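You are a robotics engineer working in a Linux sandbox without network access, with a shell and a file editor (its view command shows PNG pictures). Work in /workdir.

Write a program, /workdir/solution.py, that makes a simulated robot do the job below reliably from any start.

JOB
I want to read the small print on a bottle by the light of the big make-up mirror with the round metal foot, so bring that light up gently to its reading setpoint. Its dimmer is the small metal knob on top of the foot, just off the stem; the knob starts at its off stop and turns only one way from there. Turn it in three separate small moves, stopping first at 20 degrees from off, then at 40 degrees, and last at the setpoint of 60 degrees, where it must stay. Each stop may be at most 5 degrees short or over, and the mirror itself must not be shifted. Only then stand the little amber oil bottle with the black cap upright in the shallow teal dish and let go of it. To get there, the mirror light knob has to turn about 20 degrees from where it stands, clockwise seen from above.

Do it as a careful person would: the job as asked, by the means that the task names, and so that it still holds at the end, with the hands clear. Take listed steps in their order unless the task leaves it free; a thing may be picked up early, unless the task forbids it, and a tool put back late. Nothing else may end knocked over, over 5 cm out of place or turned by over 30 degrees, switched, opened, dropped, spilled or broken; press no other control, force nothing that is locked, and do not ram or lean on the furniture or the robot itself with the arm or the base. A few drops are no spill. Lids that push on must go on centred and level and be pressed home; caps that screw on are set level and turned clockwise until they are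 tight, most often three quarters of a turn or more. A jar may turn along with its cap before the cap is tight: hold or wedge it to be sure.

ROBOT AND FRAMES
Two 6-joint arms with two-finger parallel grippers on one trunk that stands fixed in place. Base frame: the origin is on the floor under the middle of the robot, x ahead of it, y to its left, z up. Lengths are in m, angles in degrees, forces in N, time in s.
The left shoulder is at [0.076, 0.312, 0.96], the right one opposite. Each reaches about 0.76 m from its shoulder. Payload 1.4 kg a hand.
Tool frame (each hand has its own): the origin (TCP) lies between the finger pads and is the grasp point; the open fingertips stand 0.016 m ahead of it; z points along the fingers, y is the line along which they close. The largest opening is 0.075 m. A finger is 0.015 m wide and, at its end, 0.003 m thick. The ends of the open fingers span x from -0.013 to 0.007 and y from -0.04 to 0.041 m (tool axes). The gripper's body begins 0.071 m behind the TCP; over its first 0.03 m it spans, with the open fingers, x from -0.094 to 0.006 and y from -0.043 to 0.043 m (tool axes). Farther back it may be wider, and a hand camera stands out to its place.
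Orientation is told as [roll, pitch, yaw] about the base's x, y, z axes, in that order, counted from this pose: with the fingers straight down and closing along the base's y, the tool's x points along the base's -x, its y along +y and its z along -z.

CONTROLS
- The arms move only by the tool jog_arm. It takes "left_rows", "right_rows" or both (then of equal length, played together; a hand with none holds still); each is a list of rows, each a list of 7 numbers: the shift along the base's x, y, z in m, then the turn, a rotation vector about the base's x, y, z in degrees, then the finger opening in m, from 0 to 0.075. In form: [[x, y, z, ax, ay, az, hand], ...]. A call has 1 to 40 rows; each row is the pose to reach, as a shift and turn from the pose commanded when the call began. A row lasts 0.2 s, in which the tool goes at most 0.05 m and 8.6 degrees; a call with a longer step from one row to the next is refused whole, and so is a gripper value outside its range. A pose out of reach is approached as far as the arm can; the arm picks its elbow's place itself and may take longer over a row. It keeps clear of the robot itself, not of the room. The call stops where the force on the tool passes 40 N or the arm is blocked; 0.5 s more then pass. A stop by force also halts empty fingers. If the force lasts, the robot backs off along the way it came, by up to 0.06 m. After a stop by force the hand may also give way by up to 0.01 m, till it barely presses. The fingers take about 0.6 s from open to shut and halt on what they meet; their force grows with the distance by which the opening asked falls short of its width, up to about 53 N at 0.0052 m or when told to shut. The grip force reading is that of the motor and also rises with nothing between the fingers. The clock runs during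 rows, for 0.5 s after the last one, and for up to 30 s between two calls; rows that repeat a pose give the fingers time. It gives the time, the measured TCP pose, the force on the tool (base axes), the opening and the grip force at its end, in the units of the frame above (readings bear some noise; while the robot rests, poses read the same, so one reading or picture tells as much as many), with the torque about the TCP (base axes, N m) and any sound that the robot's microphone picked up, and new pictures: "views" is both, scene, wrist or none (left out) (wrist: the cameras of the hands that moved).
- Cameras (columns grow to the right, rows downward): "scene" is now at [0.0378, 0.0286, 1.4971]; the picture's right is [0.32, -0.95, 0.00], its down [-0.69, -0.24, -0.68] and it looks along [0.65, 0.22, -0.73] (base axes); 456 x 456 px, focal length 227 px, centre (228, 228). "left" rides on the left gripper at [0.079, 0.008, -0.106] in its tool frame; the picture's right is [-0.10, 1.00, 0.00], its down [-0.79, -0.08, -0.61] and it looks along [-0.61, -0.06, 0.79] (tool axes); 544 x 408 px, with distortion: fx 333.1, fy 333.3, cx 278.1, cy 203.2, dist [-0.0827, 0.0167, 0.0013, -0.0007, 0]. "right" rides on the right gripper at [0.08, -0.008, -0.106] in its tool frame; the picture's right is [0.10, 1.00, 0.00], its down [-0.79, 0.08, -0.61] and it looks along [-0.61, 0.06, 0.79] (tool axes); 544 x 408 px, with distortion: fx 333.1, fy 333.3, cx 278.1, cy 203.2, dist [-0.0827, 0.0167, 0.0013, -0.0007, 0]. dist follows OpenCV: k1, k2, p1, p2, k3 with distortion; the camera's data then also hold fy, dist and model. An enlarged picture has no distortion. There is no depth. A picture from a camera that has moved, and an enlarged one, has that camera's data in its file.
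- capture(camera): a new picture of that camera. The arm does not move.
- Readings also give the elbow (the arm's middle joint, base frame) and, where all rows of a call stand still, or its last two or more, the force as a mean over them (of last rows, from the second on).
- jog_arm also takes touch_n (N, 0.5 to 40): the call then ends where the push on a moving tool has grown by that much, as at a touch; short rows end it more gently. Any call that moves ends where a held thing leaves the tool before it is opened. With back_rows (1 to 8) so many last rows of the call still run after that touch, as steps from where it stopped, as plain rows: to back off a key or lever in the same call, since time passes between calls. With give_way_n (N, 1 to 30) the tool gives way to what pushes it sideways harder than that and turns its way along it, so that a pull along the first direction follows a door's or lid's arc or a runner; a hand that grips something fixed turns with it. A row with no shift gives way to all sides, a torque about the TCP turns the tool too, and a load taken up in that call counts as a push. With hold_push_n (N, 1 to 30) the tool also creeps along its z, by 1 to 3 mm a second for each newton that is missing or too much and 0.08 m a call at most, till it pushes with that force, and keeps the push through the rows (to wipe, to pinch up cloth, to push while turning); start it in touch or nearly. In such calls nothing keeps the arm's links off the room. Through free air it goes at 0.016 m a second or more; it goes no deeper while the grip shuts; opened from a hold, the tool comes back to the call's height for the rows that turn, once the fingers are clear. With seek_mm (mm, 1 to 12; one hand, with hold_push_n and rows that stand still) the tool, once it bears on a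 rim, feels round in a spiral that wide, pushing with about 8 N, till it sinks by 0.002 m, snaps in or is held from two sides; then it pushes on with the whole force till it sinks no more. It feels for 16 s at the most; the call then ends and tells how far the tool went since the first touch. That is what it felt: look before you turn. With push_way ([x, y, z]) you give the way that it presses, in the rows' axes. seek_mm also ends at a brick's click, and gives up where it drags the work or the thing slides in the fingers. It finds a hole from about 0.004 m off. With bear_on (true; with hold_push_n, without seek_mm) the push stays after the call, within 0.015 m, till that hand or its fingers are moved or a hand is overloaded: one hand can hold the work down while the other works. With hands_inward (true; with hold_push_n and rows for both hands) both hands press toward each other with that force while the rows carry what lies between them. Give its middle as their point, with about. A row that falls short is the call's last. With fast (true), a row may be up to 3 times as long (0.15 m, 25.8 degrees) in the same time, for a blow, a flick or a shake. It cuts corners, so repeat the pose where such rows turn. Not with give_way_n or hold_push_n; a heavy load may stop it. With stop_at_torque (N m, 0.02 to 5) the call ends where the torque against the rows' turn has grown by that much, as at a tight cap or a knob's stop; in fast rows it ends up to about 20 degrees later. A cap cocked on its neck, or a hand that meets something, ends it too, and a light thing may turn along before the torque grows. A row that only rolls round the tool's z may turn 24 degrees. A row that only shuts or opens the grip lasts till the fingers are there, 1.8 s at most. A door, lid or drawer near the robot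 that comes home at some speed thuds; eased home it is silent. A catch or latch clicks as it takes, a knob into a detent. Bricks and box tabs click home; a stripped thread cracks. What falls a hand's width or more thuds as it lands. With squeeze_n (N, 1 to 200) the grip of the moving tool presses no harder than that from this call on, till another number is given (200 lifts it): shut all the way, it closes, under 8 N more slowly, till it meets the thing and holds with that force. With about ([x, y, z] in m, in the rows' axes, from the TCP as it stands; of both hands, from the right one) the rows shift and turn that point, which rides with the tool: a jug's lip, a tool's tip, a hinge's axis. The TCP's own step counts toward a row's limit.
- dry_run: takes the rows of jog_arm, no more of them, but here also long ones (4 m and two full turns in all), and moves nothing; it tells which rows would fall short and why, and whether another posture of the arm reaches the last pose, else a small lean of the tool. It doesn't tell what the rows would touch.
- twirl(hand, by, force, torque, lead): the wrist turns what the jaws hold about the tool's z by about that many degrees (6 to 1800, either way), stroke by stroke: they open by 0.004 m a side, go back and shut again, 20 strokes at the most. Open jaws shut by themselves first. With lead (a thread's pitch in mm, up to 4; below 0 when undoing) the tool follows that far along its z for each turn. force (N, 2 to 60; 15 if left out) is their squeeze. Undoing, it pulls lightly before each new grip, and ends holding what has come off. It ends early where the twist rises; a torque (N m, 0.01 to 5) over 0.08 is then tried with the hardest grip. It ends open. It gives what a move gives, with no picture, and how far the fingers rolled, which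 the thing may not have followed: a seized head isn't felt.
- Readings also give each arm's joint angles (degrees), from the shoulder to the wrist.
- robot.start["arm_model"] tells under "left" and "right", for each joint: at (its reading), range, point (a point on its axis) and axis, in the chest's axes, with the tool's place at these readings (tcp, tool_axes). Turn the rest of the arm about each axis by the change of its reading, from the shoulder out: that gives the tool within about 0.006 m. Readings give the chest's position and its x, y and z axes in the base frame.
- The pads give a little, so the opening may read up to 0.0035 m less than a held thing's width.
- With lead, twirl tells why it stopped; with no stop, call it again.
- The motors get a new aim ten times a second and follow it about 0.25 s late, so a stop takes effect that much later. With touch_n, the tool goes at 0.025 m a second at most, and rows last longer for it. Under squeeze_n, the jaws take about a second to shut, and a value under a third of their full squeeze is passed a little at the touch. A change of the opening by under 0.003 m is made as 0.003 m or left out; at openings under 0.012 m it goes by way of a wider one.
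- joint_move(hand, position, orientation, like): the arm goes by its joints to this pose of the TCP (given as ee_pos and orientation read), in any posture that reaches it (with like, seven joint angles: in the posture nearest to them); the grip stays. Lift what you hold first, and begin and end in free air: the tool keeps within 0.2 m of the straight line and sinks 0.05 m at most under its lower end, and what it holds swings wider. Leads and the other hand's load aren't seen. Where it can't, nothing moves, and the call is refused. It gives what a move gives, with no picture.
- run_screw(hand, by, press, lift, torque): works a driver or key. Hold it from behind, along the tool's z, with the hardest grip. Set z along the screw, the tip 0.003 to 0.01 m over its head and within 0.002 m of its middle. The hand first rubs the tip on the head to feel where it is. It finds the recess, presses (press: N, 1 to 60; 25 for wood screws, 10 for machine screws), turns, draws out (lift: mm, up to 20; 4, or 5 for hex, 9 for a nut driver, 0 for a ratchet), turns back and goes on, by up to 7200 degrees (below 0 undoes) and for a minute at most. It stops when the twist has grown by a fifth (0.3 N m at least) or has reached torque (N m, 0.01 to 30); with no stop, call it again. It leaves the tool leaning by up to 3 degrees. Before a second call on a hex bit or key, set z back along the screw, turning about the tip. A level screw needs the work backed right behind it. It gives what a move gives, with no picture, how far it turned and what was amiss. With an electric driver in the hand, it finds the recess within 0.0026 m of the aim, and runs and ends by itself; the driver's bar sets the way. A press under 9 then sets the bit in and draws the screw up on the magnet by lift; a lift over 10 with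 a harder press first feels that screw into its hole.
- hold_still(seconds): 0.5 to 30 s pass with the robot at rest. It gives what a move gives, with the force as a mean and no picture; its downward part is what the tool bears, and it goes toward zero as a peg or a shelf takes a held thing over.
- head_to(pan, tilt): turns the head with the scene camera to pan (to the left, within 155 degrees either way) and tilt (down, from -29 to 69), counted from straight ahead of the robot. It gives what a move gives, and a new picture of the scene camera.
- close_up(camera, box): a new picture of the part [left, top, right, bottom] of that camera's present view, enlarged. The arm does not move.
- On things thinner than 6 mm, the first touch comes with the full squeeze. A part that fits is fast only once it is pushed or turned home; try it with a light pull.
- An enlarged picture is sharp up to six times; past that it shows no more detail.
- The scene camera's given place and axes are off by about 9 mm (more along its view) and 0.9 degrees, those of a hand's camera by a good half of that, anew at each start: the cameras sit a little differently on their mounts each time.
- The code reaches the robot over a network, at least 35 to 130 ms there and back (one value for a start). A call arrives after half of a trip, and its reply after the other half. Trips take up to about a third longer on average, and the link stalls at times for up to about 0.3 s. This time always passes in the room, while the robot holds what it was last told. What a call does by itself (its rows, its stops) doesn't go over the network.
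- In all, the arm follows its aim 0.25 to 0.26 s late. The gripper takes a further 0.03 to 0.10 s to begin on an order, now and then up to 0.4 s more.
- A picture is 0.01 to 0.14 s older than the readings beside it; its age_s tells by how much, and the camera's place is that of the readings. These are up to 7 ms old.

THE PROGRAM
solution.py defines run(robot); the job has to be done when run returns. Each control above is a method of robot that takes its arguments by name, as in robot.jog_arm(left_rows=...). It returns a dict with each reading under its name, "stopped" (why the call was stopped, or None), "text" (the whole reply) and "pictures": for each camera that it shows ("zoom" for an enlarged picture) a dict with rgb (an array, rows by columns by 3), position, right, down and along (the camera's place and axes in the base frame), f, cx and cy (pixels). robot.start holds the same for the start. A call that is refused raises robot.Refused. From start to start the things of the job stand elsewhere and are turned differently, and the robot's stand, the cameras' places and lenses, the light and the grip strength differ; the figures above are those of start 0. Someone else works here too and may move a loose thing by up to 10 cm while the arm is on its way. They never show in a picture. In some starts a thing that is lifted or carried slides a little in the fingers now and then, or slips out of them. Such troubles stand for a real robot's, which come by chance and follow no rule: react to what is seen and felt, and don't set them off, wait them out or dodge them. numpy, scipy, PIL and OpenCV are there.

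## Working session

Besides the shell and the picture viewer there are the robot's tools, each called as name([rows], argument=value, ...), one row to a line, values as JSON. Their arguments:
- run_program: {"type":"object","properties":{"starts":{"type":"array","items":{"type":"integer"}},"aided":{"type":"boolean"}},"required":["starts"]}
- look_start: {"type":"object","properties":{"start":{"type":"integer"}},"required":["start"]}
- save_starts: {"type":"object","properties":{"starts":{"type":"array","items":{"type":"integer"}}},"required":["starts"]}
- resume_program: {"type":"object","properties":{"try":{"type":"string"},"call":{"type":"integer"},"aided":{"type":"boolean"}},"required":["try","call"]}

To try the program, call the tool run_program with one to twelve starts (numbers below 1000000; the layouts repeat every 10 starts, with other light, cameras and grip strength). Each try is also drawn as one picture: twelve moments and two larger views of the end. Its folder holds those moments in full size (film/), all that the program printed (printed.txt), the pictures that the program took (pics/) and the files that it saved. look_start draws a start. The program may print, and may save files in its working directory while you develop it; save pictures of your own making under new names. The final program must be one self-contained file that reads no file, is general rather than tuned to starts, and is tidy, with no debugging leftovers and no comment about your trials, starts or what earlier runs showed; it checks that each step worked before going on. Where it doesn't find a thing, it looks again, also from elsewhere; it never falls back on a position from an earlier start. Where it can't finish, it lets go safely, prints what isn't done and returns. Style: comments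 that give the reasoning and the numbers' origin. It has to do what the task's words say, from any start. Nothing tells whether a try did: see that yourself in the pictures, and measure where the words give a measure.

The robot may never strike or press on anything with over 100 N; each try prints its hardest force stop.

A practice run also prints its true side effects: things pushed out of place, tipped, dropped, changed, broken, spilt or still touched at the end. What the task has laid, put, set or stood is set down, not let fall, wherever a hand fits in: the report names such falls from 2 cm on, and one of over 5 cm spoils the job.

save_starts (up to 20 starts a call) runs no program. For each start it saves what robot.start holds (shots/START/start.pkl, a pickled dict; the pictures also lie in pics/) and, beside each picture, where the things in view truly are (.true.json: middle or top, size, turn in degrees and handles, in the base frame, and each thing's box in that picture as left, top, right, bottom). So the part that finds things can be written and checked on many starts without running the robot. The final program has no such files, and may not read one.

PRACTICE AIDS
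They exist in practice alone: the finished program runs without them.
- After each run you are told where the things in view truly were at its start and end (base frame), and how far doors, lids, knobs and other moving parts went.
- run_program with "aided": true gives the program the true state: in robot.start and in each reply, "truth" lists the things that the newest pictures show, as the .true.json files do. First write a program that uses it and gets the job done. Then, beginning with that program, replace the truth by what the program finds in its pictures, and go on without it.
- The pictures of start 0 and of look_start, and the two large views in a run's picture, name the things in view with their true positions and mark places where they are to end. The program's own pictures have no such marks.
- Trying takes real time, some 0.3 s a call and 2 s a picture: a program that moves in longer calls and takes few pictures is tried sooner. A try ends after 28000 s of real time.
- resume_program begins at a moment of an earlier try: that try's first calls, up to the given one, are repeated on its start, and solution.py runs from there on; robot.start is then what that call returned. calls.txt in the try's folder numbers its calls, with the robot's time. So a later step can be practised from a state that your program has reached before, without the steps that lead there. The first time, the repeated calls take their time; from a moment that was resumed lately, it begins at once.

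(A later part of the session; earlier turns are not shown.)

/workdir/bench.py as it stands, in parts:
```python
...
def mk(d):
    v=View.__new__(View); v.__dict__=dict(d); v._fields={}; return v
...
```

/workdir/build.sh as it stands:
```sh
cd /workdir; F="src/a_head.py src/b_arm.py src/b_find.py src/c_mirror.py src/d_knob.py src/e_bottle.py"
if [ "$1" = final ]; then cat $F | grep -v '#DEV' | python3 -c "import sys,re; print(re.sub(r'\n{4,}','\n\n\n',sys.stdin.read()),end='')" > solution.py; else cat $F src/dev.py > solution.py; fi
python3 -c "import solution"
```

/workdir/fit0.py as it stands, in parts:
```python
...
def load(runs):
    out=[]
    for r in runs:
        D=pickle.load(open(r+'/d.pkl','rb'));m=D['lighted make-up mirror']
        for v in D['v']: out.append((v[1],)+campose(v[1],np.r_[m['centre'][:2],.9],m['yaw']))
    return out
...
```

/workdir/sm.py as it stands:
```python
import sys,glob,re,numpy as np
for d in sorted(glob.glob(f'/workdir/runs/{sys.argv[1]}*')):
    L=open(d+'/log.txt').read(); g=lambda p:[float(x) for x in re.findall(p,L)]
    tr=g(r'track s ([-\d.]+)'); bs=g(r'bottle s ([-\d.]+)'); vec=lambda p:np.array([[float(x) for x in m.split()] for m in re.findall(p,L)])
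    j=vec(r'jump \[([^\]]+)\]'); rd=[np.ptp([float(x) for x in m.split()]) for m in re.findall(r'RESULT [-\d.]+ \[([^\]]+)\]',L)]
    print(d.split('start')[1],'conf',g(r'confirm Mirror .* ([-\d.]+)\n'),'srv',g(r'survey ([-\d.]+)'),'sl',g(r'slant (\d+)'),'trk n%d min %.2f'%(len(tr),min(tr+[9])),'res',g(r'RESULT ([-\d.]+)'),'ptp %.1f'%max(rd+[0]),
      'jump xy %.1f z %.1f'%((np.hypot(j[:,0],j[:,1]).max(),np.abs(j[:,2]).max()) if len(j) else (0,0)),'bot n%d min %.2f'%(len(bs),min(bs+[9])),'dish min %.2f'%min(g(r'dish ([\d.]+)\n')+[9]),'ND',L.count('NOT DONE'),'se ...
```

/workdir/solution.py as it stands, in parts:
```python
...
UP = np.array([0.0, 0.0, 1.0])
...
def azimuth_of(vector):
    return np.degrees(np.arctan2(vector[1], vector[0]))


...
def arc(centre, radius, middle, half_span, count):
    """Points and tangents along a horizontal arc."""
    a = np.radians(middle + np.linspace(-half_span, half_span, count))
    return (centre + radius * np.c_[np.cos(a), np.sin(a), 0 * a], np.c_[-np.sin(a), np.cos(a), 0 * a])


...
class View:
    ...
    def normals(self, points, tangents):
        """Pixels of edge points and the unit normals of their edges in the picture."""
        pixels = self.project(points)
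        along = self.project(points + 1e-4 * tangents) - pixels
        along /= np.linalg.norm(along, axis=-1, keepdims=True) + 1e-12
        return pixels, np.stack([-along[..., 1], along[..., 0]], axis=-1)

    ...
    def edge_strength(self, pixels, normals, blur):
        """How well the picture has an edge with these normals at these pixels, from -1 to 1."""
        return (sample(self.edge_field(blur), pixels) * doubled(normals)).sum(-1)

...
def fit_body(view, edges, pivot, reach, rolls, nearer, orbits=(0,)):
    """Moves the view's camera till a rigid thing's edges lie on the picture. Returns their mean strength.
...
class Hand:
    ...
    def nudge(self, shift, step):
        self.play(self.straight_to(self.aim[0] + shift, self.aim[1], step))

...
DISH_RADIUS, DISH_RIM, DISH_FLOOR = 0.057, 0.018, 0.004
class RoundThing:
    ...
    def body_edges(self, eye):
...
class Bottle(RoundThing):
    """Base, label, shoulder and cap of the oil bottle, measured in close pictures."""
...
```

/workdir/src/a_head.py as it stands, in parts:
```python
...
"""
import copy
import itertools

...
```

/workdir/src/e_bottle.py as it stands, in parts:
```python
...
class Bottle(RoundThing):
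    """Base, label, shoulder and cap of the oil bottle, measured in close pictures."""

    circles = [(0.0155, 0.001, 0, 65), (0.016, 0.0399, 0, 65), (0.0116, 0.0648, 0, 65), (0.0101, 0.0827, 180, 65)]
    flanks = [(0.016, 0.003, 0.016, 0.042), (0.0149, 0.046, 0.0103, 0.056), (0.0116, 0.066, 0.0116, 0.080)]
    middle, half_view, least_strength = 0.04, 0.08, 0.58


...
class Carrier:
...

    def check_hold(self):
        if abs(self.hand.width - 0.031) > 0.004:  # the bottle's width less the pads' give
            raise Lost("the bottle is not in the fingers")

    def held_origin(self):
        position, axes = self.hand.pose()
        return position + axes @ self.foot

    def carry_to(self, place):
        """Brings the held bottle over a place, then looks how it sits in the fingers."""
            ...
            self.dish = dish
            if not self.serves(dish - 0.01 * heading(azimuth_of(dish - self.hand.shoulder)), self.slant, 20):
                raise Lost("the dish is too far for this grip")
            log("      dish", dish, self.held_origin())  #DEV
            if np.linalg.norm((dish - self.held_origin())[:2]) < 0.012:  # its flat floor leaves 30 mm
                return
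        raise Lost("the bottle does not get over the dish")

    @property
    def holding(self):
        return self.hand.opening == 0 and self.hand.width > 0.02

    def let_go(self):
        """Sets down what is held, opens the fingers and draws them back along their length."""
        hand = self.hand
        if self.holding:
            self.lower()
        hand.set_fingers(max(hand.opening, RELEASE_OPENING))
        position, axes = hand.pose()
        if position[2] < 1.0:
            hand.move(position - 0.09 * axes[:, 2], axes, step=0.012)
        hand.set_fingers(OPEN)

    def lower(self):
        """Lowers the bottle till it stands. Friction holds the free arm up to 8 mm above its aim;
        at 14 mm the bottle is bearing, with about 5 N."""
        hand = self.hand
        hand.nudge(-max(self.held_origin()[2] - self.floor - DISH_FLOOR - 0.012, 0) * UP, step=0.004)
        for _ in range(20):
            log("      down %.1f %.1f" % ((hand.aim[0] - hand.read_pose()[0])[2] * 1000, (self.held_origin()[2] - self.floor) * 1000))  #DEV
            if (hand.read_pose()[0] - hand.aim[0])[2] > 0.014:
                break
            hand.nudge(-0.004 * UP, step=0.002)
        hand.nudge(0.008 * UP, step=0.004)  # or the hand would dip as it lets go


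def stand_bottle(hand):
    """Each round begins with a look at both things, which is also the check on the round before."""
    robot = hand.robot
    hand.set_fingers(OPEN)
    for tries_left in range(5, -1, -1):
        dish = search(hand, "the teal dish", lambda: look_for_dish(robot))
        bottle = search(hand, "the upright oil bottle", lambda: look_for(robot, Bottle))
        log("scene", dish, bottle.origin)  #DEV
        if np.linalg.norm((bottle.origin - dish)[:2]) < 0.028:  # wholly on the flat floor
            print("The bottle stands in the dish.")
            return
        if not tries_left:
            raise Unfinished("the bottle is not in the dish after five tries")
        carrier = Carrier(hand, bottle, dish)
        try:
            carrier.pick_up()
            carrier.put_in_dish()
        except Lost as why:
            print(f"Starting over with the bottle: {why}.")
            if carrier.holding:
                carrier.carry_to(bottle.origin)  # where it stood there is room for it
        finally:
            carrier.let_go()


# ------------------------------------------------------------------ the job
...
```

run_program(starts=[52,104,115,126,137,149,150], aided=true)

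```text
start 52: the program ran to its end; ended at 183 s after 161 calls; force stops 0; side effects: none; picture: runs/012_start52/film.png
truly, at the start (base frame, m): oil dropper bottle middle [0.596, 0.085, 0.94], turned -51.0 degrees; ring dish middle [0.689, 0.241, 0.909], turned -62.0 degrees; white face cloth middle [0.538, 0.347, 0.907], its own corners [[0.484, 0.185, 0.905], [0.485, 0.191, 0.91], [0.696, 0.405, 0.908], [0.692, 0.405, 0.903]], 50% lying open; corner cupboard inner door middle [0.323, 0.368, 0.592], turned to 0.0 degrees (shut 0.0, open 100.0); lid middle [0.596, 0.085, 0.974], turned -51.0 degrees; top vanity drawer middle [0.691, 0.186, 0.771], slid to 0.0 (shut 0.0, open 0.38)
truly, at the end (base frame, m): oil dropper bottle middle [0.701, 0.237, 0.944], turned -35.0 degrees; ring dish middle [0.689, 0.241, 0.909], turned -62.0 degrees; white face cloth middle [0.538, 0.347, 0.907], its own corners [[0.484, 0.185, 0.905], [0.485, 0.191, 0.91], [0.696, 0.405, 0.908], [0.692, 0.405, 0.903]], 50% lying open; lid middle [0.701, 0.237, 0.978], turned -35.0 degrees; lighted make-up mirror middle [0.738, 0.494, 1.096], turned -57.0 degrees; basin plug middle [0.495, 0.562, 0.751], turned -51.0 degrees; toothpaste tube middle [0.581, 0.678, 0.912], turned 127.0 degrees; power flosser middle [0.691, 0.632, 1.036], turned -39.0 degrees; hand soap bottle middle [0.615, 0.733, 0.982], turned -31.0 degrees; lighted mirror head middle [0.738, 0.494, 1.282], turned to 29.6 degrees (shut -10.0, open 32.0); flosser base cord middle [0.822, 0.538, 0.999]
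truly, parts that move: corner cupboard inner door turns from 0 (shut) to 100 (open) degrees: 0 at the start, 0 to 0 on the way, 0 at the end; top vanity drawer slides from 0 (shut) to 380 (open) mm: 0 at the start, 0 to 0 on the way, 0 at the end; soap pump slides from 0 (shut) to 12 (open) mm: -0 at the start, -0 to -0 on the way, -0 at the end; corner tap lever turns from 0 (shut) to 24 (open) degrees: -0 at the start, -0 to -0 on the way, -0 at the end; lighted mirror head turns from -10 (shut) to 32 (open) degrees: 29.6 at the start, 29.6 to 29.6 on the way, 29.6 at the end; mirror light knob turns from 0 (shut) to 90 (open) degrees: 0 at the start, 0 to 60.1 on the way, 60.1 at the end; flosser button slides from 0 (shut) to 2 (open) mm: -0 at the start, -0 to -0 on the way, -0 at the end; second vanity drawer slides from 0 (shut) to 380 (open) mm: 0 at the start, 0 to 0 on the way, 0 at the end
The knob has stopped at 19.9 degrees.
The knob has stopped at 40.2 degrees.
The knob has stopped at 59.6 degrees.
The bottle stands in the dish.

start 104: the program ran to its end; ended at 178 s after 149 calls; force stops 0; side effects: none; picture: runs/012_start104/film.png
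truly, at the start (base frame, m): oil dropper bottle middle [0.375, 0.093, 0.94], turned -87.0 degrees; ring dish middle [0.527, 0.062, 0.909], turned 21.0 degrees; bandage box middle [0.652, -0.061, 0.951], turned -87.0 degrees; wrapped bandage middle [0.657, -0.06, 0.944], its own corners [[0.614, -0.047, 0.902], [0.616, -0.077, 0.902], [0.687, -0.073, 0.996], [0.686, -0.043, 0.996]], 68% lying open; white face cloth middle [0.479, 0.34, 0.907], its own corners [[0.342, 0.239, 0.905], [0.346, 0.244, 0.91], [0.643, 0.295, 0.908], [0.639, 0.298, 0.903]], 50% lying open; swab jar middle [0.811, -0.226, 0.955], turned -87.0 degrees; main cupboard inner door middle [0.361, -0.263, 0.592], turned to 0.0 degrees (shut 0.0, open 100.0); tall pad jar middle [0.824, -0.321, 0.985], turned -87.0 degrees; basin plug middle [0.636, -0.571, 0.751], turned -87.0 degrees; main tap lever middle [0.796, -0.417, 1.01], turned to -0.0 degrees (shut 0.0, open 24.0); swab jar lid middle [0.811, -0.226, 1.026], turned -87.0 degrees; white stand mirror middle [0.784, -0.091, 1.054], turned -81.0 degrees; tall pad jar lid middle [0.824, -0.321, 1.081], turned -87.0 degrees; lid middle [0.375, 0.093, 0.974], turned -87.0 degrees; top vanity drawer middle [0.511, 0.12, 0.771], slid to 0.0 (shut 0.0, open 0.38); basin plug middle [0.57, 0.54, 0.751], turned -87.0 degrees
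truly, at the end (base frame, m): oil dropper bottle middle [0.515, 0.067, 0.944], turned -79.0 degrees; ring dish middle [0.527, 0.062, 0.909], turned 21.0 degrees; white face cloth middle [0.479, 0.34, 0.907], its own corners [[0.342, 0.239, 0.905], [0.346, 0.244, 0.91], [0.643, 0.295, 0.908], [0.639, 0.298, 0.903]], 50% lying open; bandage box middle [0.652, -0.061, 0.951], turned -87.0 degrees; wrapped bandage middle [0.657, -0.06, 0.944], its own corners [[0.614, -0.047, 0.902], [0.616, -0.077, 0.902], [0.687, -0.073, 0.996], [0.686, -0.043, 0.996]], 68% lying open; swab jar middle [0.811, -0.226, 0.955], turned -87.0 degrees; main cupboard inner door middle [0.361, -0.263, 0.592], turned to 0.0 degrees (shut 0.0, open 100.0); tall pad jar middle [0.824, -0.321, 0.985], turned -87.0 degrees; basin plug middle [0.636, -0.571, 0.751], turned -87.0 degrees; main tap lever middle [0.796, -0.417, 1.01], turned to -0.0 degrees (shut 0.0, open 24.0); swab jar lid middle [0.811, -0.226, 1.026], turned -87.0 degrees; lighted make-up mirror middle [0.728, 0.343, 1.096], turned -92.0 degrees; lid middle [0.515, 0.067, 0.978], turned -79.0 degrees; white stand mirror middle [0.784, -0.091, 1.054], turned -81.0 degrees; tall pad jar lid middle [0.824, -0.321, 1.081], turned -87.0 degrees; power flosser middle [0.77, 0.483, 1.036], turned -75.0 degrees
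truly, parts that move: main cupboard inner door turns from 0 (shut) to 100 (open) degrees: 0 at the start, 0 to 0 on the way, 0 at the end; main tap lever turns from 0 (shut) to 24 (open) degrees: -0 at the start, -0 to -0 on the way, -0 at the end; top vanity drawer slides from 0 (shut) to 380 (open) mm: 0 at the start, 0 to 0 on the way, 0 at the end; mirror light knob turns from 0 (shut) to 90 (open) degrees: 0 at the start, 0 to 60.6 on the way, 60.6 at the end; flosser button slides from 0 (shut) to 2 (open) mm: -0 at the start, -0 to -0 on the way, -0 at the end; lighted mirror head turns from -10 (shut) to 32 (open) degrees: 29.6 at the start, 29.6 to 29.6 on the way, 29.6 at the end; soap pump slides from 0 (shut) to 12 (open) mm: -0 at the start, -0 to -0 on the way, -0 at the end; second vanity drawer slides from 0 (shut) to 380 (open) mm: 0 at the start, 0 to 0 on the way, 0 at the end
The knob has stopped at 20.6 degrees.
The knob has stopped at 41.0 degrees.
The knob has stopped at 60.3 degrees.
The bottle stands in the dish.

start 115: the program ran to its end; ended at 215 s after 179 calls; force stops 0; side effects: none; picture: runs/012_start115/film.png
truly, at the start (base frame, m): mirror light knob middle [0.676, 0.383, 0.955], turned to 0.0 degrees (shut 0.0, open 90.0); oil dropper bottle middle [0.385, 0.105, 0.94], turned -83.0 degrees; ring dish middle [0.523, 0.08, 0.909], turned 64.0 degrees; white face cloth middle [0.476, 0.358, 0.907], its own corners [[0.344, 0.249, 0.905], [0.348, 0.254, 0.91], [0.641, 0.323, 0.908], [0.637, 0.325, 0.903]], 50% lying open; main cupboard inner door middle [0.392, -0.251, 0.592], turned to 0.0 degrees (shut 0.0, open 100.0); lid middle [0.385, 0.105, 0.974], turned -83.0 degrees; basin plug middle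 [0.555, 0.563, 0.751], turned -83.0 degrees; corner cupboard inner door middle [0.305, 0.49, 0.592], turned to 0.0 degrees (shut 0.0, open 100.0)
truly, at the end (base frame, m): mirror light knob middle [0.676, 0.383, 0.955], turned to 60.5 degrees (shut 0.0, open 90.0); oil dropper bottle middle [0.513, 0.086, 0.944], turned -73.0 degrees; ring dish middle [0.523, 0.08, 0.909], turned 64.0 degrees; white face cloth middle [0.476, 0.358, 0.907], its own corners [[0.344, 0.249, 0.905], [0.348, 0.254, 0.91], [0.641, 0.323, 0.908], [0.637, 0.325, 0.903]], 50% lying open; main cupboard inner door middle [0.392, -0.251, 0.592], turned to 0.0 degrees (shut 0.0, open 100.0); lighted make-up mirror middle [0.723, 0.375, 1.096], turned -89.0 degrees; lid middle [0.513, 0.086, 0.978], turned -73.0 degrees; power flosser middle [0.758, 0.517, 1.036], turned -71.0 degrees; basin plug middle [0.555, 0.563, 0.751], turned -83.0 degrees; lighted mirror head middle [0.723, 0.375, 1.282], turned to 29.6 degrees (shut -10.0, open 32.0); top vanity drawer middle [0.519, 0.14, 0.771], slid to 0.0 (shut 0.0, open 0.38); flosser base middle [0.758, 0.517, 0.912], turned -83.0 degrees; soap pump middle [0.745, 0.643, 1.095], slid to -0.0 (shut 0.0, open 0.012); flosser base cord middle [0.818, 0.367, 0.999]; mirror cord middle [0.811, 0.273, 1.041]; hand soap bottle middle [0.747, 0.643, 0.982], turned -63.0 degrees
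truly, parts that move: mirror light knob turns from 0 (shut) to 90 (open) degrees: 0 at the start, 0 to 60.5 on the way, 60.5 at the end; main cupboard inner door turns from 0 (shut) to 100 (open) degrees: 0 at the start, 0 to 0 on the way, 0 at the end; corner cupboard inner door turns from 0 (shut) to 100 (open) degrees: 0 at the start, 0 to 0 on the way, 0 at the end; lighted mirror head turns from -10 (shut) to 32 (open) degrees: 29.6 at the start, 29.6 to 29.6 on the way, 29.6 at the end; top vanity drawer slides from 0 (shut) to 380 (open) mm: 0 at the start, 0 to 0 on the way, 0 at the end; soap pump slides from 0 (shut) to 12 (open) mm: -0 at the start, -0 to -0 on the way, -0 at the end; flosser button slides from 0 (shut) to 2 (open) mm: -0 at the start, -0 to -0 on the way, -0 at the end; corner tap lever turns from 0 (shut) to 24 (open) degrees: -0 at the start, -0 to -0 on the way, -0 at the end
The knob has stopped at 20.3 degrees.
The knob has stopped at 40.7 degrees.
The knob has stopped at 60.4 degrees.
The bottle stands in the dish.

start 126: the program ran to its end; ended at 203 s after 170 calls; force stops 0; side effects: none; picture: runs/012_start126/film.png
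truly, at the start (base frame, m): oil dropper bottle middle [0.408, 0.151, 0.94], turned -84.0 degrees; ring dish middle [0.508, 0.224, 0.909], turned -6.0 degrees; white face cloth middle [0.501, 0.403, 0.907], its own corners [[0.368, 0.296, 0.905], [0.372, 0.301, 0.91], [0.666, 0.366, 0.908], [0.662, 0.369, 0.903]], 50% lying open; main cupboard inner door middle [0.411, -0.204, 0.592], turned to 0.0 degrees (shut 0.0, open 100.0); lid middle [0.408, 0.151, 0.974], turned -84.0 degrees; main cupboard outer door middle [0.45, -0.57, 0.592], turned to 0.0 degrees (shut 0.0, open 92.0)
truly, at the end (base frame, m): oil dropper bottle middle [0.506, 0.228, 0.944], turned -70.0 degrees; ring dish middle [0.508, 0.224, 0.909], turned -6.0 degrees; white face cloth middle [0.501, 0.403, 0.907], its own corners [[0.368, 0.296, 0.905], [0.372, 0.301, 0.91], [0.666, 0.366, 0.908], [0.662, 0.369, 0.903]], 50% lying open; lid middle [0.506, 0.228, 0.978], turned -70.0 degrees; main cupboard inner door middle [0.411, -0.204, 0.592], turned to 0.0 degrees (shut 0.0, open 100.0); lighted make-up mirror middle [0.749, 0.418, 1.096], turned -89.0 degrees; top vanity drawer middle [0.542, 0.185, 0.771], slid to 0.0 (shut 0.0, open 0.38); lighted mirror head middle [0.749, 0.418, 1.282], turned to 29.6 degrees (shut -10.0, open 32.0); power flosser middle [0.785, 0.559, 1.036], turned -72.0 degrees; main cupboard outer door middle [0.45, -0.57, 0.592], turned to 0.0 degrees (shut 0.0, open 92.0); basin plug middle [0.582, 0.607, 0.751], turned -84.0 degrees; mirror cord middle [0.835, 0.314, 1.041]; flosser base middle [0.785, 0.559, 0.912], turned -84.0 degrees; flosser base cord middle [0.844, 0.409, 0.999]
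truly, parts that move: main cupboard inner door turns from 0 (shut) to 100 (open) degrees: 0 at the start, 0 to 0 on the way, 0 at the end; main cupboard outer door turns from 0 (shut) to 92 (open) degrees: 0 at the start, 0 to 0 on the way, 0 at the end; top vanity drawer slides from 0 (shut) to 380 (open) mm: 0 at the start, 0 to 0 on the way, 0 at the end; lighted mirror head turns from -10 (shut) to 32 (open) degrees: 29.6 at the start, 29.6 to 29.6 on the way, 29.6 at the end; mirror light knob turns from 0 (shut) to 90 (open) degrees: 0 at the start, 0 to 61.2 on the way, 61.2 at the end; flosser button slides from 0 (shut) to 2 (open) mm: -0 at the start, -0 to -0 on the way, -0 at the end; soap pump slides from 0 (shut) to 12 (open) mm: -0 at the start, -0 to -0 on the way, -0 at the end; second vanity drawer slides from 0 (shut) to 380 (open) mm: 0 at the start, 0 to 0 on the way, 0 at the end
The knob has stopped at 21.0 degrees.
The knob has stopped at 41.2 degrees.
The knob has stopped at 61.1 degrees.
The bottle stands in the dish.

start 137: the program ran to its end; ended at 184 s after 144 calls; force stops 0; side effects: none; picture: runs/012_start137/film.png
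truly, at the start (base frame, m): oil dropper bottle middle [0.377, 0.072, 0.94], turned -89.0 degrees; ring dish middle [0.488, 0.139, 0.909], turned -44.0 degrees; bandage box middle [0.649, -0.092, 0.951], turned -89.0 degrees; wrapped bandage middle [0.654, -0.091, 0.944], its own corners [[0.611, -0.077, 0.902], [0.612, -0.107, 0.902], [0.684, -0.105, 0.996], [0.683, -0.075, 0.996]], 68% lying open; swab jar middle [0.802, -0.263, 0.955], turned -89.0 degrees; white face cloth middle [0.491, 0.315, 0.907], its own corners [[0.35, 0.22, 0.905], [0.354, 0.224, 0.91], [0.653, 0.265, 0.908], [0.649, 0.267, 0.903]], 50% lying open; main cupboard inner door middle [0.35, -0.282, 0.592], turned to 0.0 degrees (shut 0.0, open 100.0); tall pad jar middle [0.811, -0.359, 0.985], turned -89.0 degrees; swab jar lid middle [0.802, -0.263, 1.026], turned -89.0 degrees; white stand mirror middle [0.78, -0.127, 1.054], turned -83.0 degrees; main tap lever middle [0.779, -0.453, 1.01], turned to -0.0 degrees (shut 0.0, open 24.0); tall pad jar lid middle [0.811, -0.359, 1.081], turned -89.0 degrees; lid middle [0.377, 0.072, 0.974], turned -89.0 degrees; top vanity drawer middle [0.514, 0.095, 0.771], slid to 0.0 (shut 0.0, open 0.38)
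truly, at the end (base frame, m): mirror light knob middle [0.693, 0.321, 0.955], turned to 61.6 degrees (shut 0.0, open 90.0); oil dropper bottle middle [0.492, 0.141, 0.944], turned -71.0 degrees; ring dish middle [0.488, 0.139, 0.909], turned -44.0 degrees; white face cloth middle [0.491, 0.315, 0.907], its own corners [[0.35, 0.22, 0.905], [0.354, 0.224, 0.91], [0.653, 0.265, 0.908], [0.649, 0.267, 0.903]], 50% lying open; bandage box middle [0.649, -0.092, 0.951], turned -89.0 degrees; wrapped bandage middle [0.654, -0.091, 0.944], its own corners [[0.611, -0.077, 0.902], [0.612, -0.107, 0.902], [0.684, -0.105, 0.996], [0.683, -0.075, 0.996]], 68% lying open; lid middle [0.492, 0.141, 0.978], turned -71.0 degrees; swab jar middle [0.802, -0.263, 0.955], turned -89.0 degrees; main cupboard inner door middle [0.35, -0.282, 0.592], turned to 0.0 degrees (shut 0.0, open 100.0); tall pad jar middle [0.811, -0.359, 0.985], turned -89.0 degrees; swab jar lid middle [0.802, -0.263, 1.026], turned -89.0 degrees; white stand mirror middle [0.78, -0.127, 1.054], turned -83.0 degrees; main tap lever middle [0.779, -0.453, 1.01], turned to -0.0 degrees (shut 0.0, open 24.0); lighted make-up mirror middle [0.739, 0.309, 1.096], turned -94.0 degrees; tall pad jar lid middle [0.811, -0.359, 1.081], turned -89.0 degrees; basin plug middle [0.589, 0.512, 0.751], turned -89.0 degrees
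truly, parts that move: main cupboard inner door turns from 0 (shut) to 100 (open) degrees: 0 at the start, 0 to 0 on the way, 0 at the end; main tap lever turns from 0 (shut) to 24 (open) degrees: -0 at the start, -0 to -0 on the way, -0 at the end; top vanity drawer slides from 0 (shut) to 380 (open) mm: 0 at the start, 0 to 0 on the way, 0 at the end; mirror light knob turns from 0 (shut) to 90 (open) degrees: 0 at the start, 0 to 61.6 on the way, 61.6 at the end; flosser button slides from 0 (shut) to 2 (open) mm: -0 at the start, -0 to -0 on the way, -0 at the end; lighted mirror head turns from -10 (shut) to 32 (open) degrees: 29.6 at the start, 29.6 to 29.6 on the way, 29.6 at the end; soap pump slides from 0 (shut) to 12 (open) mm: -0 at the start, -0 to -0 on the way, -0 at the end; second vanity drawer slides from 0 (shut) to 380 (open) mm: 0 at the start, 0 to 0 on the way, 0 at the end
The knob has stopped at 19.7 degrees.
The knob has stopped at 40.0 degrees.
The knob has stopped at 61.7 degrees.
The bottle stands in the dish.

start 149: the program ran to its end; ended at 214 s after 171 calls; force stops 0; side effects: none; picture: runs/012_start149/film.png
truly, at the start (base frame, m): oil dropper bottle middle [0.39, 0.053, 0.94], turned -90.0 degrees; ring dish middle [0.568, 0.061, 0.909], turned 177.0 degrees; bandage box middle [0.657, -0.118, 0.951], turned -90.0 degrees; wrapped bandage middle [0.663, -0.117, 0.944], its own corners [[0.62, -0.102, 0.902], [0.62, -0.132, 0.902], [0.692, -0.132, 0.996], [0.692, -0.102, 0.996]], 68% lying open; swab jar middle [0.806, -0.293, 0.955], turned -90.0 degrees; main cupboard inner door middle [0.354, -0.301, 0.592], turned to 0.0 degrees (shut 0.0, open 100.0); white stand mirror middle [0.787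, -0.157, 1.054], turned -84.0 degrees; swab jar lid middle [0.806, -0.293, 1.026], turned -90.0 degrees; tall pad jar middle [0.813, -0.389, 0.985], turned -90.0 degrees; white face cloth middle [0.51, 0.293, 0.907], its own corners [[0.366, 0.201, 0.905], [0.37, 0.205, 0.91], [0.67, 0.238, 0.908], [0.666, 0.241, 0.903]], 50% lying open; main tap lever middle [0.779, -0.482, 1.01], turned to -0.0 degrees (shut 0.0, open 24.0); lid middle [0.39, 0.053, 0.974], turned -90.0 degrees; tall pad jar lid middle [0.813, -0.389, 1.081], turned -90.0 degrees; top vanity drawer middle [0.527, 0.072, 0.771], slid to 0.0 (shut 0.0, open 0.38); white mirror head middle [0.787, -0.157, 1.197], turned to 17.1 degrees (shut -15.0, open 35.0)
truly, at the end (base frame, m): oil dropper bottle middle [0.572, 0.059, 0.944], turned -73.0 degrees; ring dish middle [0.568, 0.061, 0.909], turned 177.0 degrees; white face cloth middle [0.51, 0.293, 0.907], its own corners [[0.366, 0.201, 0.905], [0.37, 0.205, 0.91], [0.67, 0.238, 0.908], [0.666, 0.241, 0.903]], 50% lying open; bandage box middle [0.657, -0.118, 0.951], turned -90.0 degrees; wrapped bandage middle [0.663, -0.117, 0.944], its own corners [[0.62, -0.102, 0.902], [0.62, -0.132, 0.902], [0.692, -0.132, 0.996], [0.692, -0.102, 0.996]], 68% lying open; swab jar middle [0.806, -0.293, 0.955], turned -90.0 degrees; main cupboard inner door middle [0.354, -0.301, 0.592], turned to 0.0 degrees (shut 0.0, open 100.0); white stand mirror middle [0.787, -0.157, 1.054], turned -84.0 degrees; swab jar lid middle [0.806, -0.293, 1.026], turned -90.0 degrees; tall pad jar middle [0.813, -0.389, 0.985], turned -90.0 degrees; main tap lever middle [0.779, -0.482, 1.01], turned to -0.0 degrees (shut 0.0, open 24.0); lid middle [0.572, 0.059, 0.979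], turned -73.0 degrees; tall pad jar lid middle [0.813, -0.389, 1.081], turned -90.0 degrees; top vanity drawer middle [0.527, 0.072, 0.771], slid to 0.0 (shut 0.0, open 0.38); basin plug middle [0.613, 0.487, 0.751], turned -90.0 degrees; lighted make-up mirror middle [0.758, 0.281, 1.096], turned -96.0 degrees
truly, parts that move: main cupboard inner door turns from 0 (shut) to 100 (open) degrees: 0 at the start, 0 to 0 on the way, 0 at the end; main tap lever turns from 0 (shut) to 24 (open) degrees: -0 at the start, -0 to -0 on the way, -0 at the end; top vanity drawer slides from 0 (shut) to 380 (open) mm: 0 at the start, 0 to 0 on the way, 0 at the end; white mirror head turns from -15 (shut) to 35 (open) degrees: 17.1 at the start, 17.1 to 17.1 on the way, 17.1 at the end; mirror light knob turns from 0 (shut) to 90 (open) degrees: 0 at the start, 0 to 61.4 on the way, 61.4 at the end; flosser button slides from 0 (shut) to 2 (open) mm: -0 at the start, -0 to -0 on the way, -0 at the end; lighted mirror head turns from -10 (shut) to 32 (open) degrees: 29.6 at the start, 29.6 to 29.6 on the way, 29.6 at the end; soap pump slides from 0 (shut) to 12 (open) mm: -0 at the start, -0 to -0 on the way, -0 at the end
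The knob has stopped at 21.6 degrees.
The knob has stopped at 40.3 degrees.
The knob has stopped at 61.2 degrees.
The bottle stands in the dish.

start 150: the program ran to its end; ended at 175 s after 149 calls; force stops 0; side effects: none; picture: runs/012_start150/film.png
truly, at the start (base frame, m): oil dropper bottle middle [0.381, 0.109, 0.94], turned -83.0 degrees; ring dish middle [0.481, 0.136, 0.909], turned -64.0 degrees; white face cloth middle [0.471, 0.362, 0.907], its own corners [[0.339, 0.254, 0.905], [0.343, 0.258, 0.91], [0.637, 0.327, 0.908], [0.633, 0.33, 0.903]], 50% lying open; main cupboard inner door middle [0.388, -0.246, 0.592], turned to 0.0 degrees (shut 0.0, open 100.0); lid middle [0.381, 0.109, 0.974], turned -83.0 degrees; basin plug middle [0.55, 0.567, 0.751], turned -83.0 degrees; main cupboard outer door middle [0.431, -0.611, 0.592], turned to 0.0 degrees (shut 0.0, open 92.0); corner cupboard inner door middle [0.301, 0.495, 0.592], turned to 0.0 degrees (shut 0.0, open 100.0)
truly, at the end (base frame, m): oil dropper bottle middle [0.478, 0.129, 0.944], turned -75.0 degrees; ring dish middle [0.481, 0.136, 0.909], turned -64.0 degrees; white face cloth middle [0.471, 0.362, 0.907], its own corners [[0.339, 0.254, 0.905], [0.343, 0.258, 0.91], [0.637, 0.327, 0.908], [0.633, 0.33, 0.903]], 50% lying open; lid middle [0.478, 0.129, 0.978], turned -75.0 degrees; main cupboard inner door middle [0.388, -0.246, 0.592], turned to 0.0 degrees (shut 0.0, open 100.0); lighted make-up mirror middle [0.719, 0.38, 1.096], turned -89.0 degrees; power flosser middle [0.753, 0.522, 1.036], turned -71.0 degrees; basin plug middle [0.55, 0.567, 0.751], turned -83.0 degrees; lighted mirror head middle [0.719, 0.38, 1.282], turned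 to 29.6 degrees (shut -10.0, open 32.0); top vanity drawer middle [0.515, 0.145, 0.771], slid to 0.0 (shut 0.0, open 0.38); flosser base middle [0.753, 0.522, 0.912], turned -83.0 degrees; flosser base cord middle [0.814, 0.372, 0.999]; mirror cord middle [0.806, 0.277, 1.041]; soap pump middle [0.74, 0.648, 1.095], slid to -0.0 (shut 0.0, open 0.012); hand soap bottle middle [0.742, 0.647, 0.982], turned -63.0 degrees; main cupboard outer door middle [0.431, -0.611, 0.592], turned to 0.0 degrees (shut 0.0, open 92.0)
truly, parts that move: main cupboard inner door turns from 0 (shut) to 100 (open) degrees: 0 at the start, 0 to 0 on the way, 0 at the end; main cupboard outer door turns from 0 (shut) to 92 (open) degrees: 0 at the start, 0 to 0 on the way, 0 at the end; corner cupboard inner door turns from 0 (shut) to 100 (open) degrees: 0 at the start, 0 to 0 on the way, 0 at the end; lighted mirror head turns from -10 (shut) to 32 (open) degrees: 29.6 at the start, 29.6 to 29.6 on the way, 29.6 at the end; top vanity drawer slides from 0 (shut) to 380 (open) mm: 0 at the start, 0 to 0 on the way, 0 at the end; soap pump slides from 0 (shut) to 12 (open) mm: -0 at the start, -0 to -0 on the way, -0 at the end; mirror light knob turns from 0 (shut) to 90 (open) degrees: 0 at the start, 0 to 60.9 on the way, 60.9 at the end; flosser button slides from 0 (shut) to 2 (open) mm: -0 at the start, -0 to -0 on the way, -0 at the end
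The knob has stopped at 19.4 degrees.
The knob has stopped at 40.8 degrees.
The knob has stopped at 60.9 degrees.
The bottle stands in the dish.
```

```bash
cd /workdir; python3 sm.py 012; for d in runs/012*; do echo ${d##*start} $(grep RESULT $d/log.txt | grep -o '([0-9.]*,' | tr -d '(,' ) foot $(grep foot $d/log.txt | tr -d '[]' | awk '{printf "%.1f,%.1f,%.1f ", $5-$2,$6-$3,$7-$4}') knob $(grep -o '\[0\.[0-9]*, 0\.[0-9]*, 0.955\]' $d/log.txt | uniq | tr -d ' '); done
```

```text
104 conf [0.57] srv [0.61] sl [54.0] trk n23 min 0.56 res [20.6, 41.0, 60.3] ptp 1.1 jump xy 2.6 z 0.1 bot n5 min 0.78 dish min 0.70 ND 0 settles 48
115 conf [0.54] srv [0.58] sl [54.0] trk n24 min 0.58 res [20.3, 40.7, 60.4] ptp 0.6 jump xy 3.8 z 4.5 bot n7 min 0.68 dish min 0.62 ND 0 settles 74
126 conf [0.57] srv [0.64] sl [54.0] trk n25 min 0.59 res [21.0, 41.2, 61.1] ptp 0.7 jump xy 1.1 z 1.6 bot n6 min 0.75 dish min 0.45 ND 0 settles 67
137 conf [0.55] srv [0.56] sl [54.0] trk n22 min 0.53 res [19.7, 40.0, 61.7] ptp 0.5 jump xy 1.8 z 4.5 bot n5 min 0.68 dish min 0.59 ND 0 settles 43
149 conf [0.6] srv [0.6] sl [55.0] trk n27 min 0.55 res [21.6, 40.3, 61.2] ptp 0.6 jump xy 1.3 z 0.2 bot n7 min 0.69 dish min 0.41 ND 0 settles 63
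150 conf [0.6] srv [0.62] sl [54.0] trk n23 min 0.59 res [19.4, 40.8, 60.9] ptp 0.5 jump xy 1.8 z 0.8 bot n6 min 0.73 dish min 0.69 ND 0 settles 49
52 conf [0.48] srv [0.63] sl [55.0] trk n26 min 0.60 res [19.9, 40.2, 59.6] ptp 0.6 jump xy 1.1 z 0.9 bot n6 min 0.65 dish min 0.51 ND 2 settles 55
104 20.7 41.2 60.6 foot 0.6,-0.5,-0.8 -5.3,0.2,4.4 knob [0.681,0.354,0.955]
115 20.4 40.9 60.5 foot 0.5,-0.1,-0.6 -4.8,-0.1,3.7 -0.5,1.0,0.5 knob [0.676,0.383,0.955]
126 20.8 41.1 61.2 foot 0.5,-0.3,-0.6 -0.9,-0.0,0.7 knob [0.702,0.426,0.955]
137 19.5 39.9 61.6 foot 1.1,0.1,-1.5 -3.1,0.0,2.3 knob [0.693,0.322,0.955] [0.693,0.321,0.955]
149 21.3 40.5 61.4 foot 0.2,0.0,-1.0 -4.7,-0.3,3.5 -0.2,-0.5,0.0 knob [0.712,0.294,0.955]
150 19.4 41.0 60.9 foot -0.3,1.1,0.2 0.8,0.2,-0.7 knob [0.671,0.388,0.955]
52 20.3 40.5 60.1 foot 0.5,-0.9,-0.3 0.0,0.0,0.2 -0.4,0.1,0.2 knob [0.694,0.475,0.955]
```

```bash
cd /workdir; python3 - <<'E'
import cv2,glob,numpy as np
ims=[]
for s in (104,149):
    f=sorted(glob.glob(f'runs/012_start{s}/fit*.jpg')); f=f[-2:] if s==104 else f[-3:-1]
    ims+=[cv2.imread(x)[:,100:444] for x in f]
cv2.imwrite('w/a.png',np.hstack(ims))
E
grep -h -e 'bottle s' runs/012_start104/log.txt
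```

```text
   bottle s 0.80 turn [-0.1 -2.5  0. ] shift [ 15.3 -16.5   4.6]
   bottle s 0.81 turn [0.7 0.3 0. ] shift [-2.4  0.9 -0.1]
   bottle s 0.78 turn [-0.5  1.8  0. ] shift [-3.8  1.7 -3.7]
   bottle s 0.79 turn [-0.2 -0.1  0. ] shift [-1.1 -0.2  0.4]
   bottle s 0.78 turn [-0.7  3.7 -0. ] shift [ 1.6 -1.3 -8.6]
```

View /workdir/w/a.png

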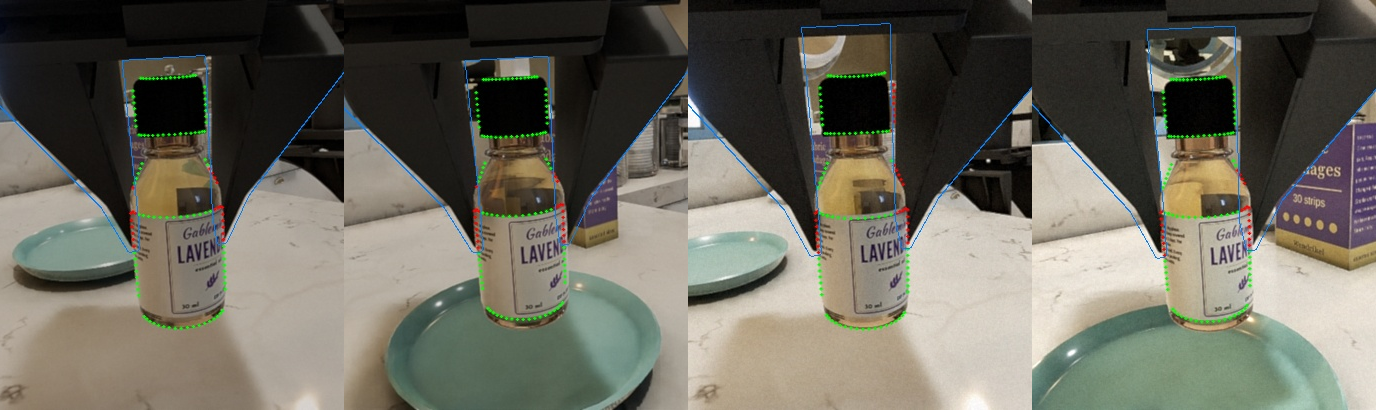

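```bash
cd /workdir; cat > w/lab.py <<'E'
import sys,glob,pickle; sys.path.insert(0,'/workdir')
from solution import *
import bench; bench.View=View
acc=[]
for f in glob.glob('/workdir/runs/012*/rec.pkl'):
    for r in [r for r in pickle.load(open(f,'rb')) if r[0]=='bottle'][1:4]:
        v=bench.mk(r[1]); b=Bottle(r[2]['origin']); fit_body(v,b.body_edges(v.eye),b.centre,9,(-2.5,0,2.5),(-.006,0,.006))
        t=azimuth_of(v.eye-b.origin); acc.append([v.edge_strength(*v.normals(*arc(b.origin+z*UP,.016,t,60,30)),1.2).mean() for z in np.arange(-.001,.008,.0005)])
print(dict(zip(np.arange(-1,8,.5).tolist(),np.mean(acc,0).round(2).tolist())))
E
python3 w/lab.py
```

```text
{-1.0: 0.21, -0.5: 0.18, 0.0: 0.17, 0.5: 0.49, 1.0: 0.77, 1.5: 0.83, 2.0: 0.61, 2.5: 0.4, 3.0: 0.5, 3.5: 0.47, 4.0: 0.42, 4.5: 0.47, 5.0: 0.62, 5.5: 0.46, 6.0: 0.39, 6.5: 0.21, 7.0: 0.28, 7.5: 0.2}
```

```bash
cd /workdir; python3 - <<'E'
def sub(p,*pairs):
    s=open(p).read()
    for a,b in pairs:
        assert a in s,(p,a); s=s.replace(a,b)
    open(p,'w').write(s)
sub('src/a_head.py',('import copy\n','import contextlib\nimport copy\n'))
sub('src/e_bottle.py',
("    circles = [(0.0155, 0.001, 0, 65), (0.016, 0.0399, 0, 65), (0.0116, 0.0648, 0, 65), (0.0101, 0.0827, 180, 65)]",
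 "    circles = [(0.0155, 0.001, 0, 65), (0.016, 0.005, 0, 60), (0.016, 0.0399, 0, 65),\n               (0.0116, 0.0648, 0, 65), (0.0101, 0.0827, 180, 65)]"),
("least_strength = 0.04, 0.08, 0.58","least_strength = 0.04, 0.08, 0.55"),
('''    def check_hold(self):
        if abs(self.hand.width - 0.031) > 0.004:  # the bottle's width less the pads' give
            raise''','''    @property
    def holding(self):
        return self.hand.opening == 0 and abs(self.hand.width - 0.031) < 0.004  # the body's width less the pads' give

    def check_hold(self):
        if not self.holding:
            raise'''),
('''    @property
    def holding(self):
        return self.hand.opening == 0 and self.hand.width > 0.02

''',''),
('''        if self.holding:
            self.lower()
''','''        if hand.opening == 0 and hand.width > 0.01:  # a bottle that has slid may hang by its neck
            with contextlib.suppress(Lost):
                self.lower()
'''),
('''        hand.nudge(-max(self.held_origin()[2] - self.floor - DISH_FLOOR - 0.012, 0) * UP, step=0.004)
        for _ in range(20):''','''        for _ in range(25):'''),
('''            if carrier.holding:
                carrier.carry_to(bottle.origin)  # where it stood there is room for it
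        finally:
            carrier.let_go()
''','''            if carrier.holding:
                with contextlib.suppress(Lost):
                    carrier.carry_to(bottle.origin)  # where it stood there is room for it
        finally:
            carrier.let_go()
'''))
E
sh build.sh; for s in 104 115 149; do python3 - $s <<'E'
import sys,pickle; sys.path.insert(0,'/workdir')
from solution import *
import bench; bench.View=View
for r in [r for r in pickle.load(open(f'/workdir/runs/012_start{sys.argv[1]}/rec.pkl','rb')) if r[0]=='bottle'][2:]:
    v=bench.mk(r[1]); b=Bottle(r[2]['origin']); s=fit_body(v,b.body_edges(v.eye),b.centre,9,(-5,-2.5,0,2.5,5),np.linspace(-1,1,5)*.012); print('%.2f %.1f'%(s,np.linalg.norm(b.centre-v.eye)*1000),end=' | ')
print()
E
done
```

```text
0.76 131.9 | 0.78 130.9 | 0.77 131.2 | 
0.68 121.4 | 0.68 123.8 | 0.71 122.6 | 0.74 122.2 | 0.69 123.1 | 
0.73 113.2 | 0.67 118.6 | 0.65 117.9 | 0.68 117.7 | 0.70 117.5 | 
```

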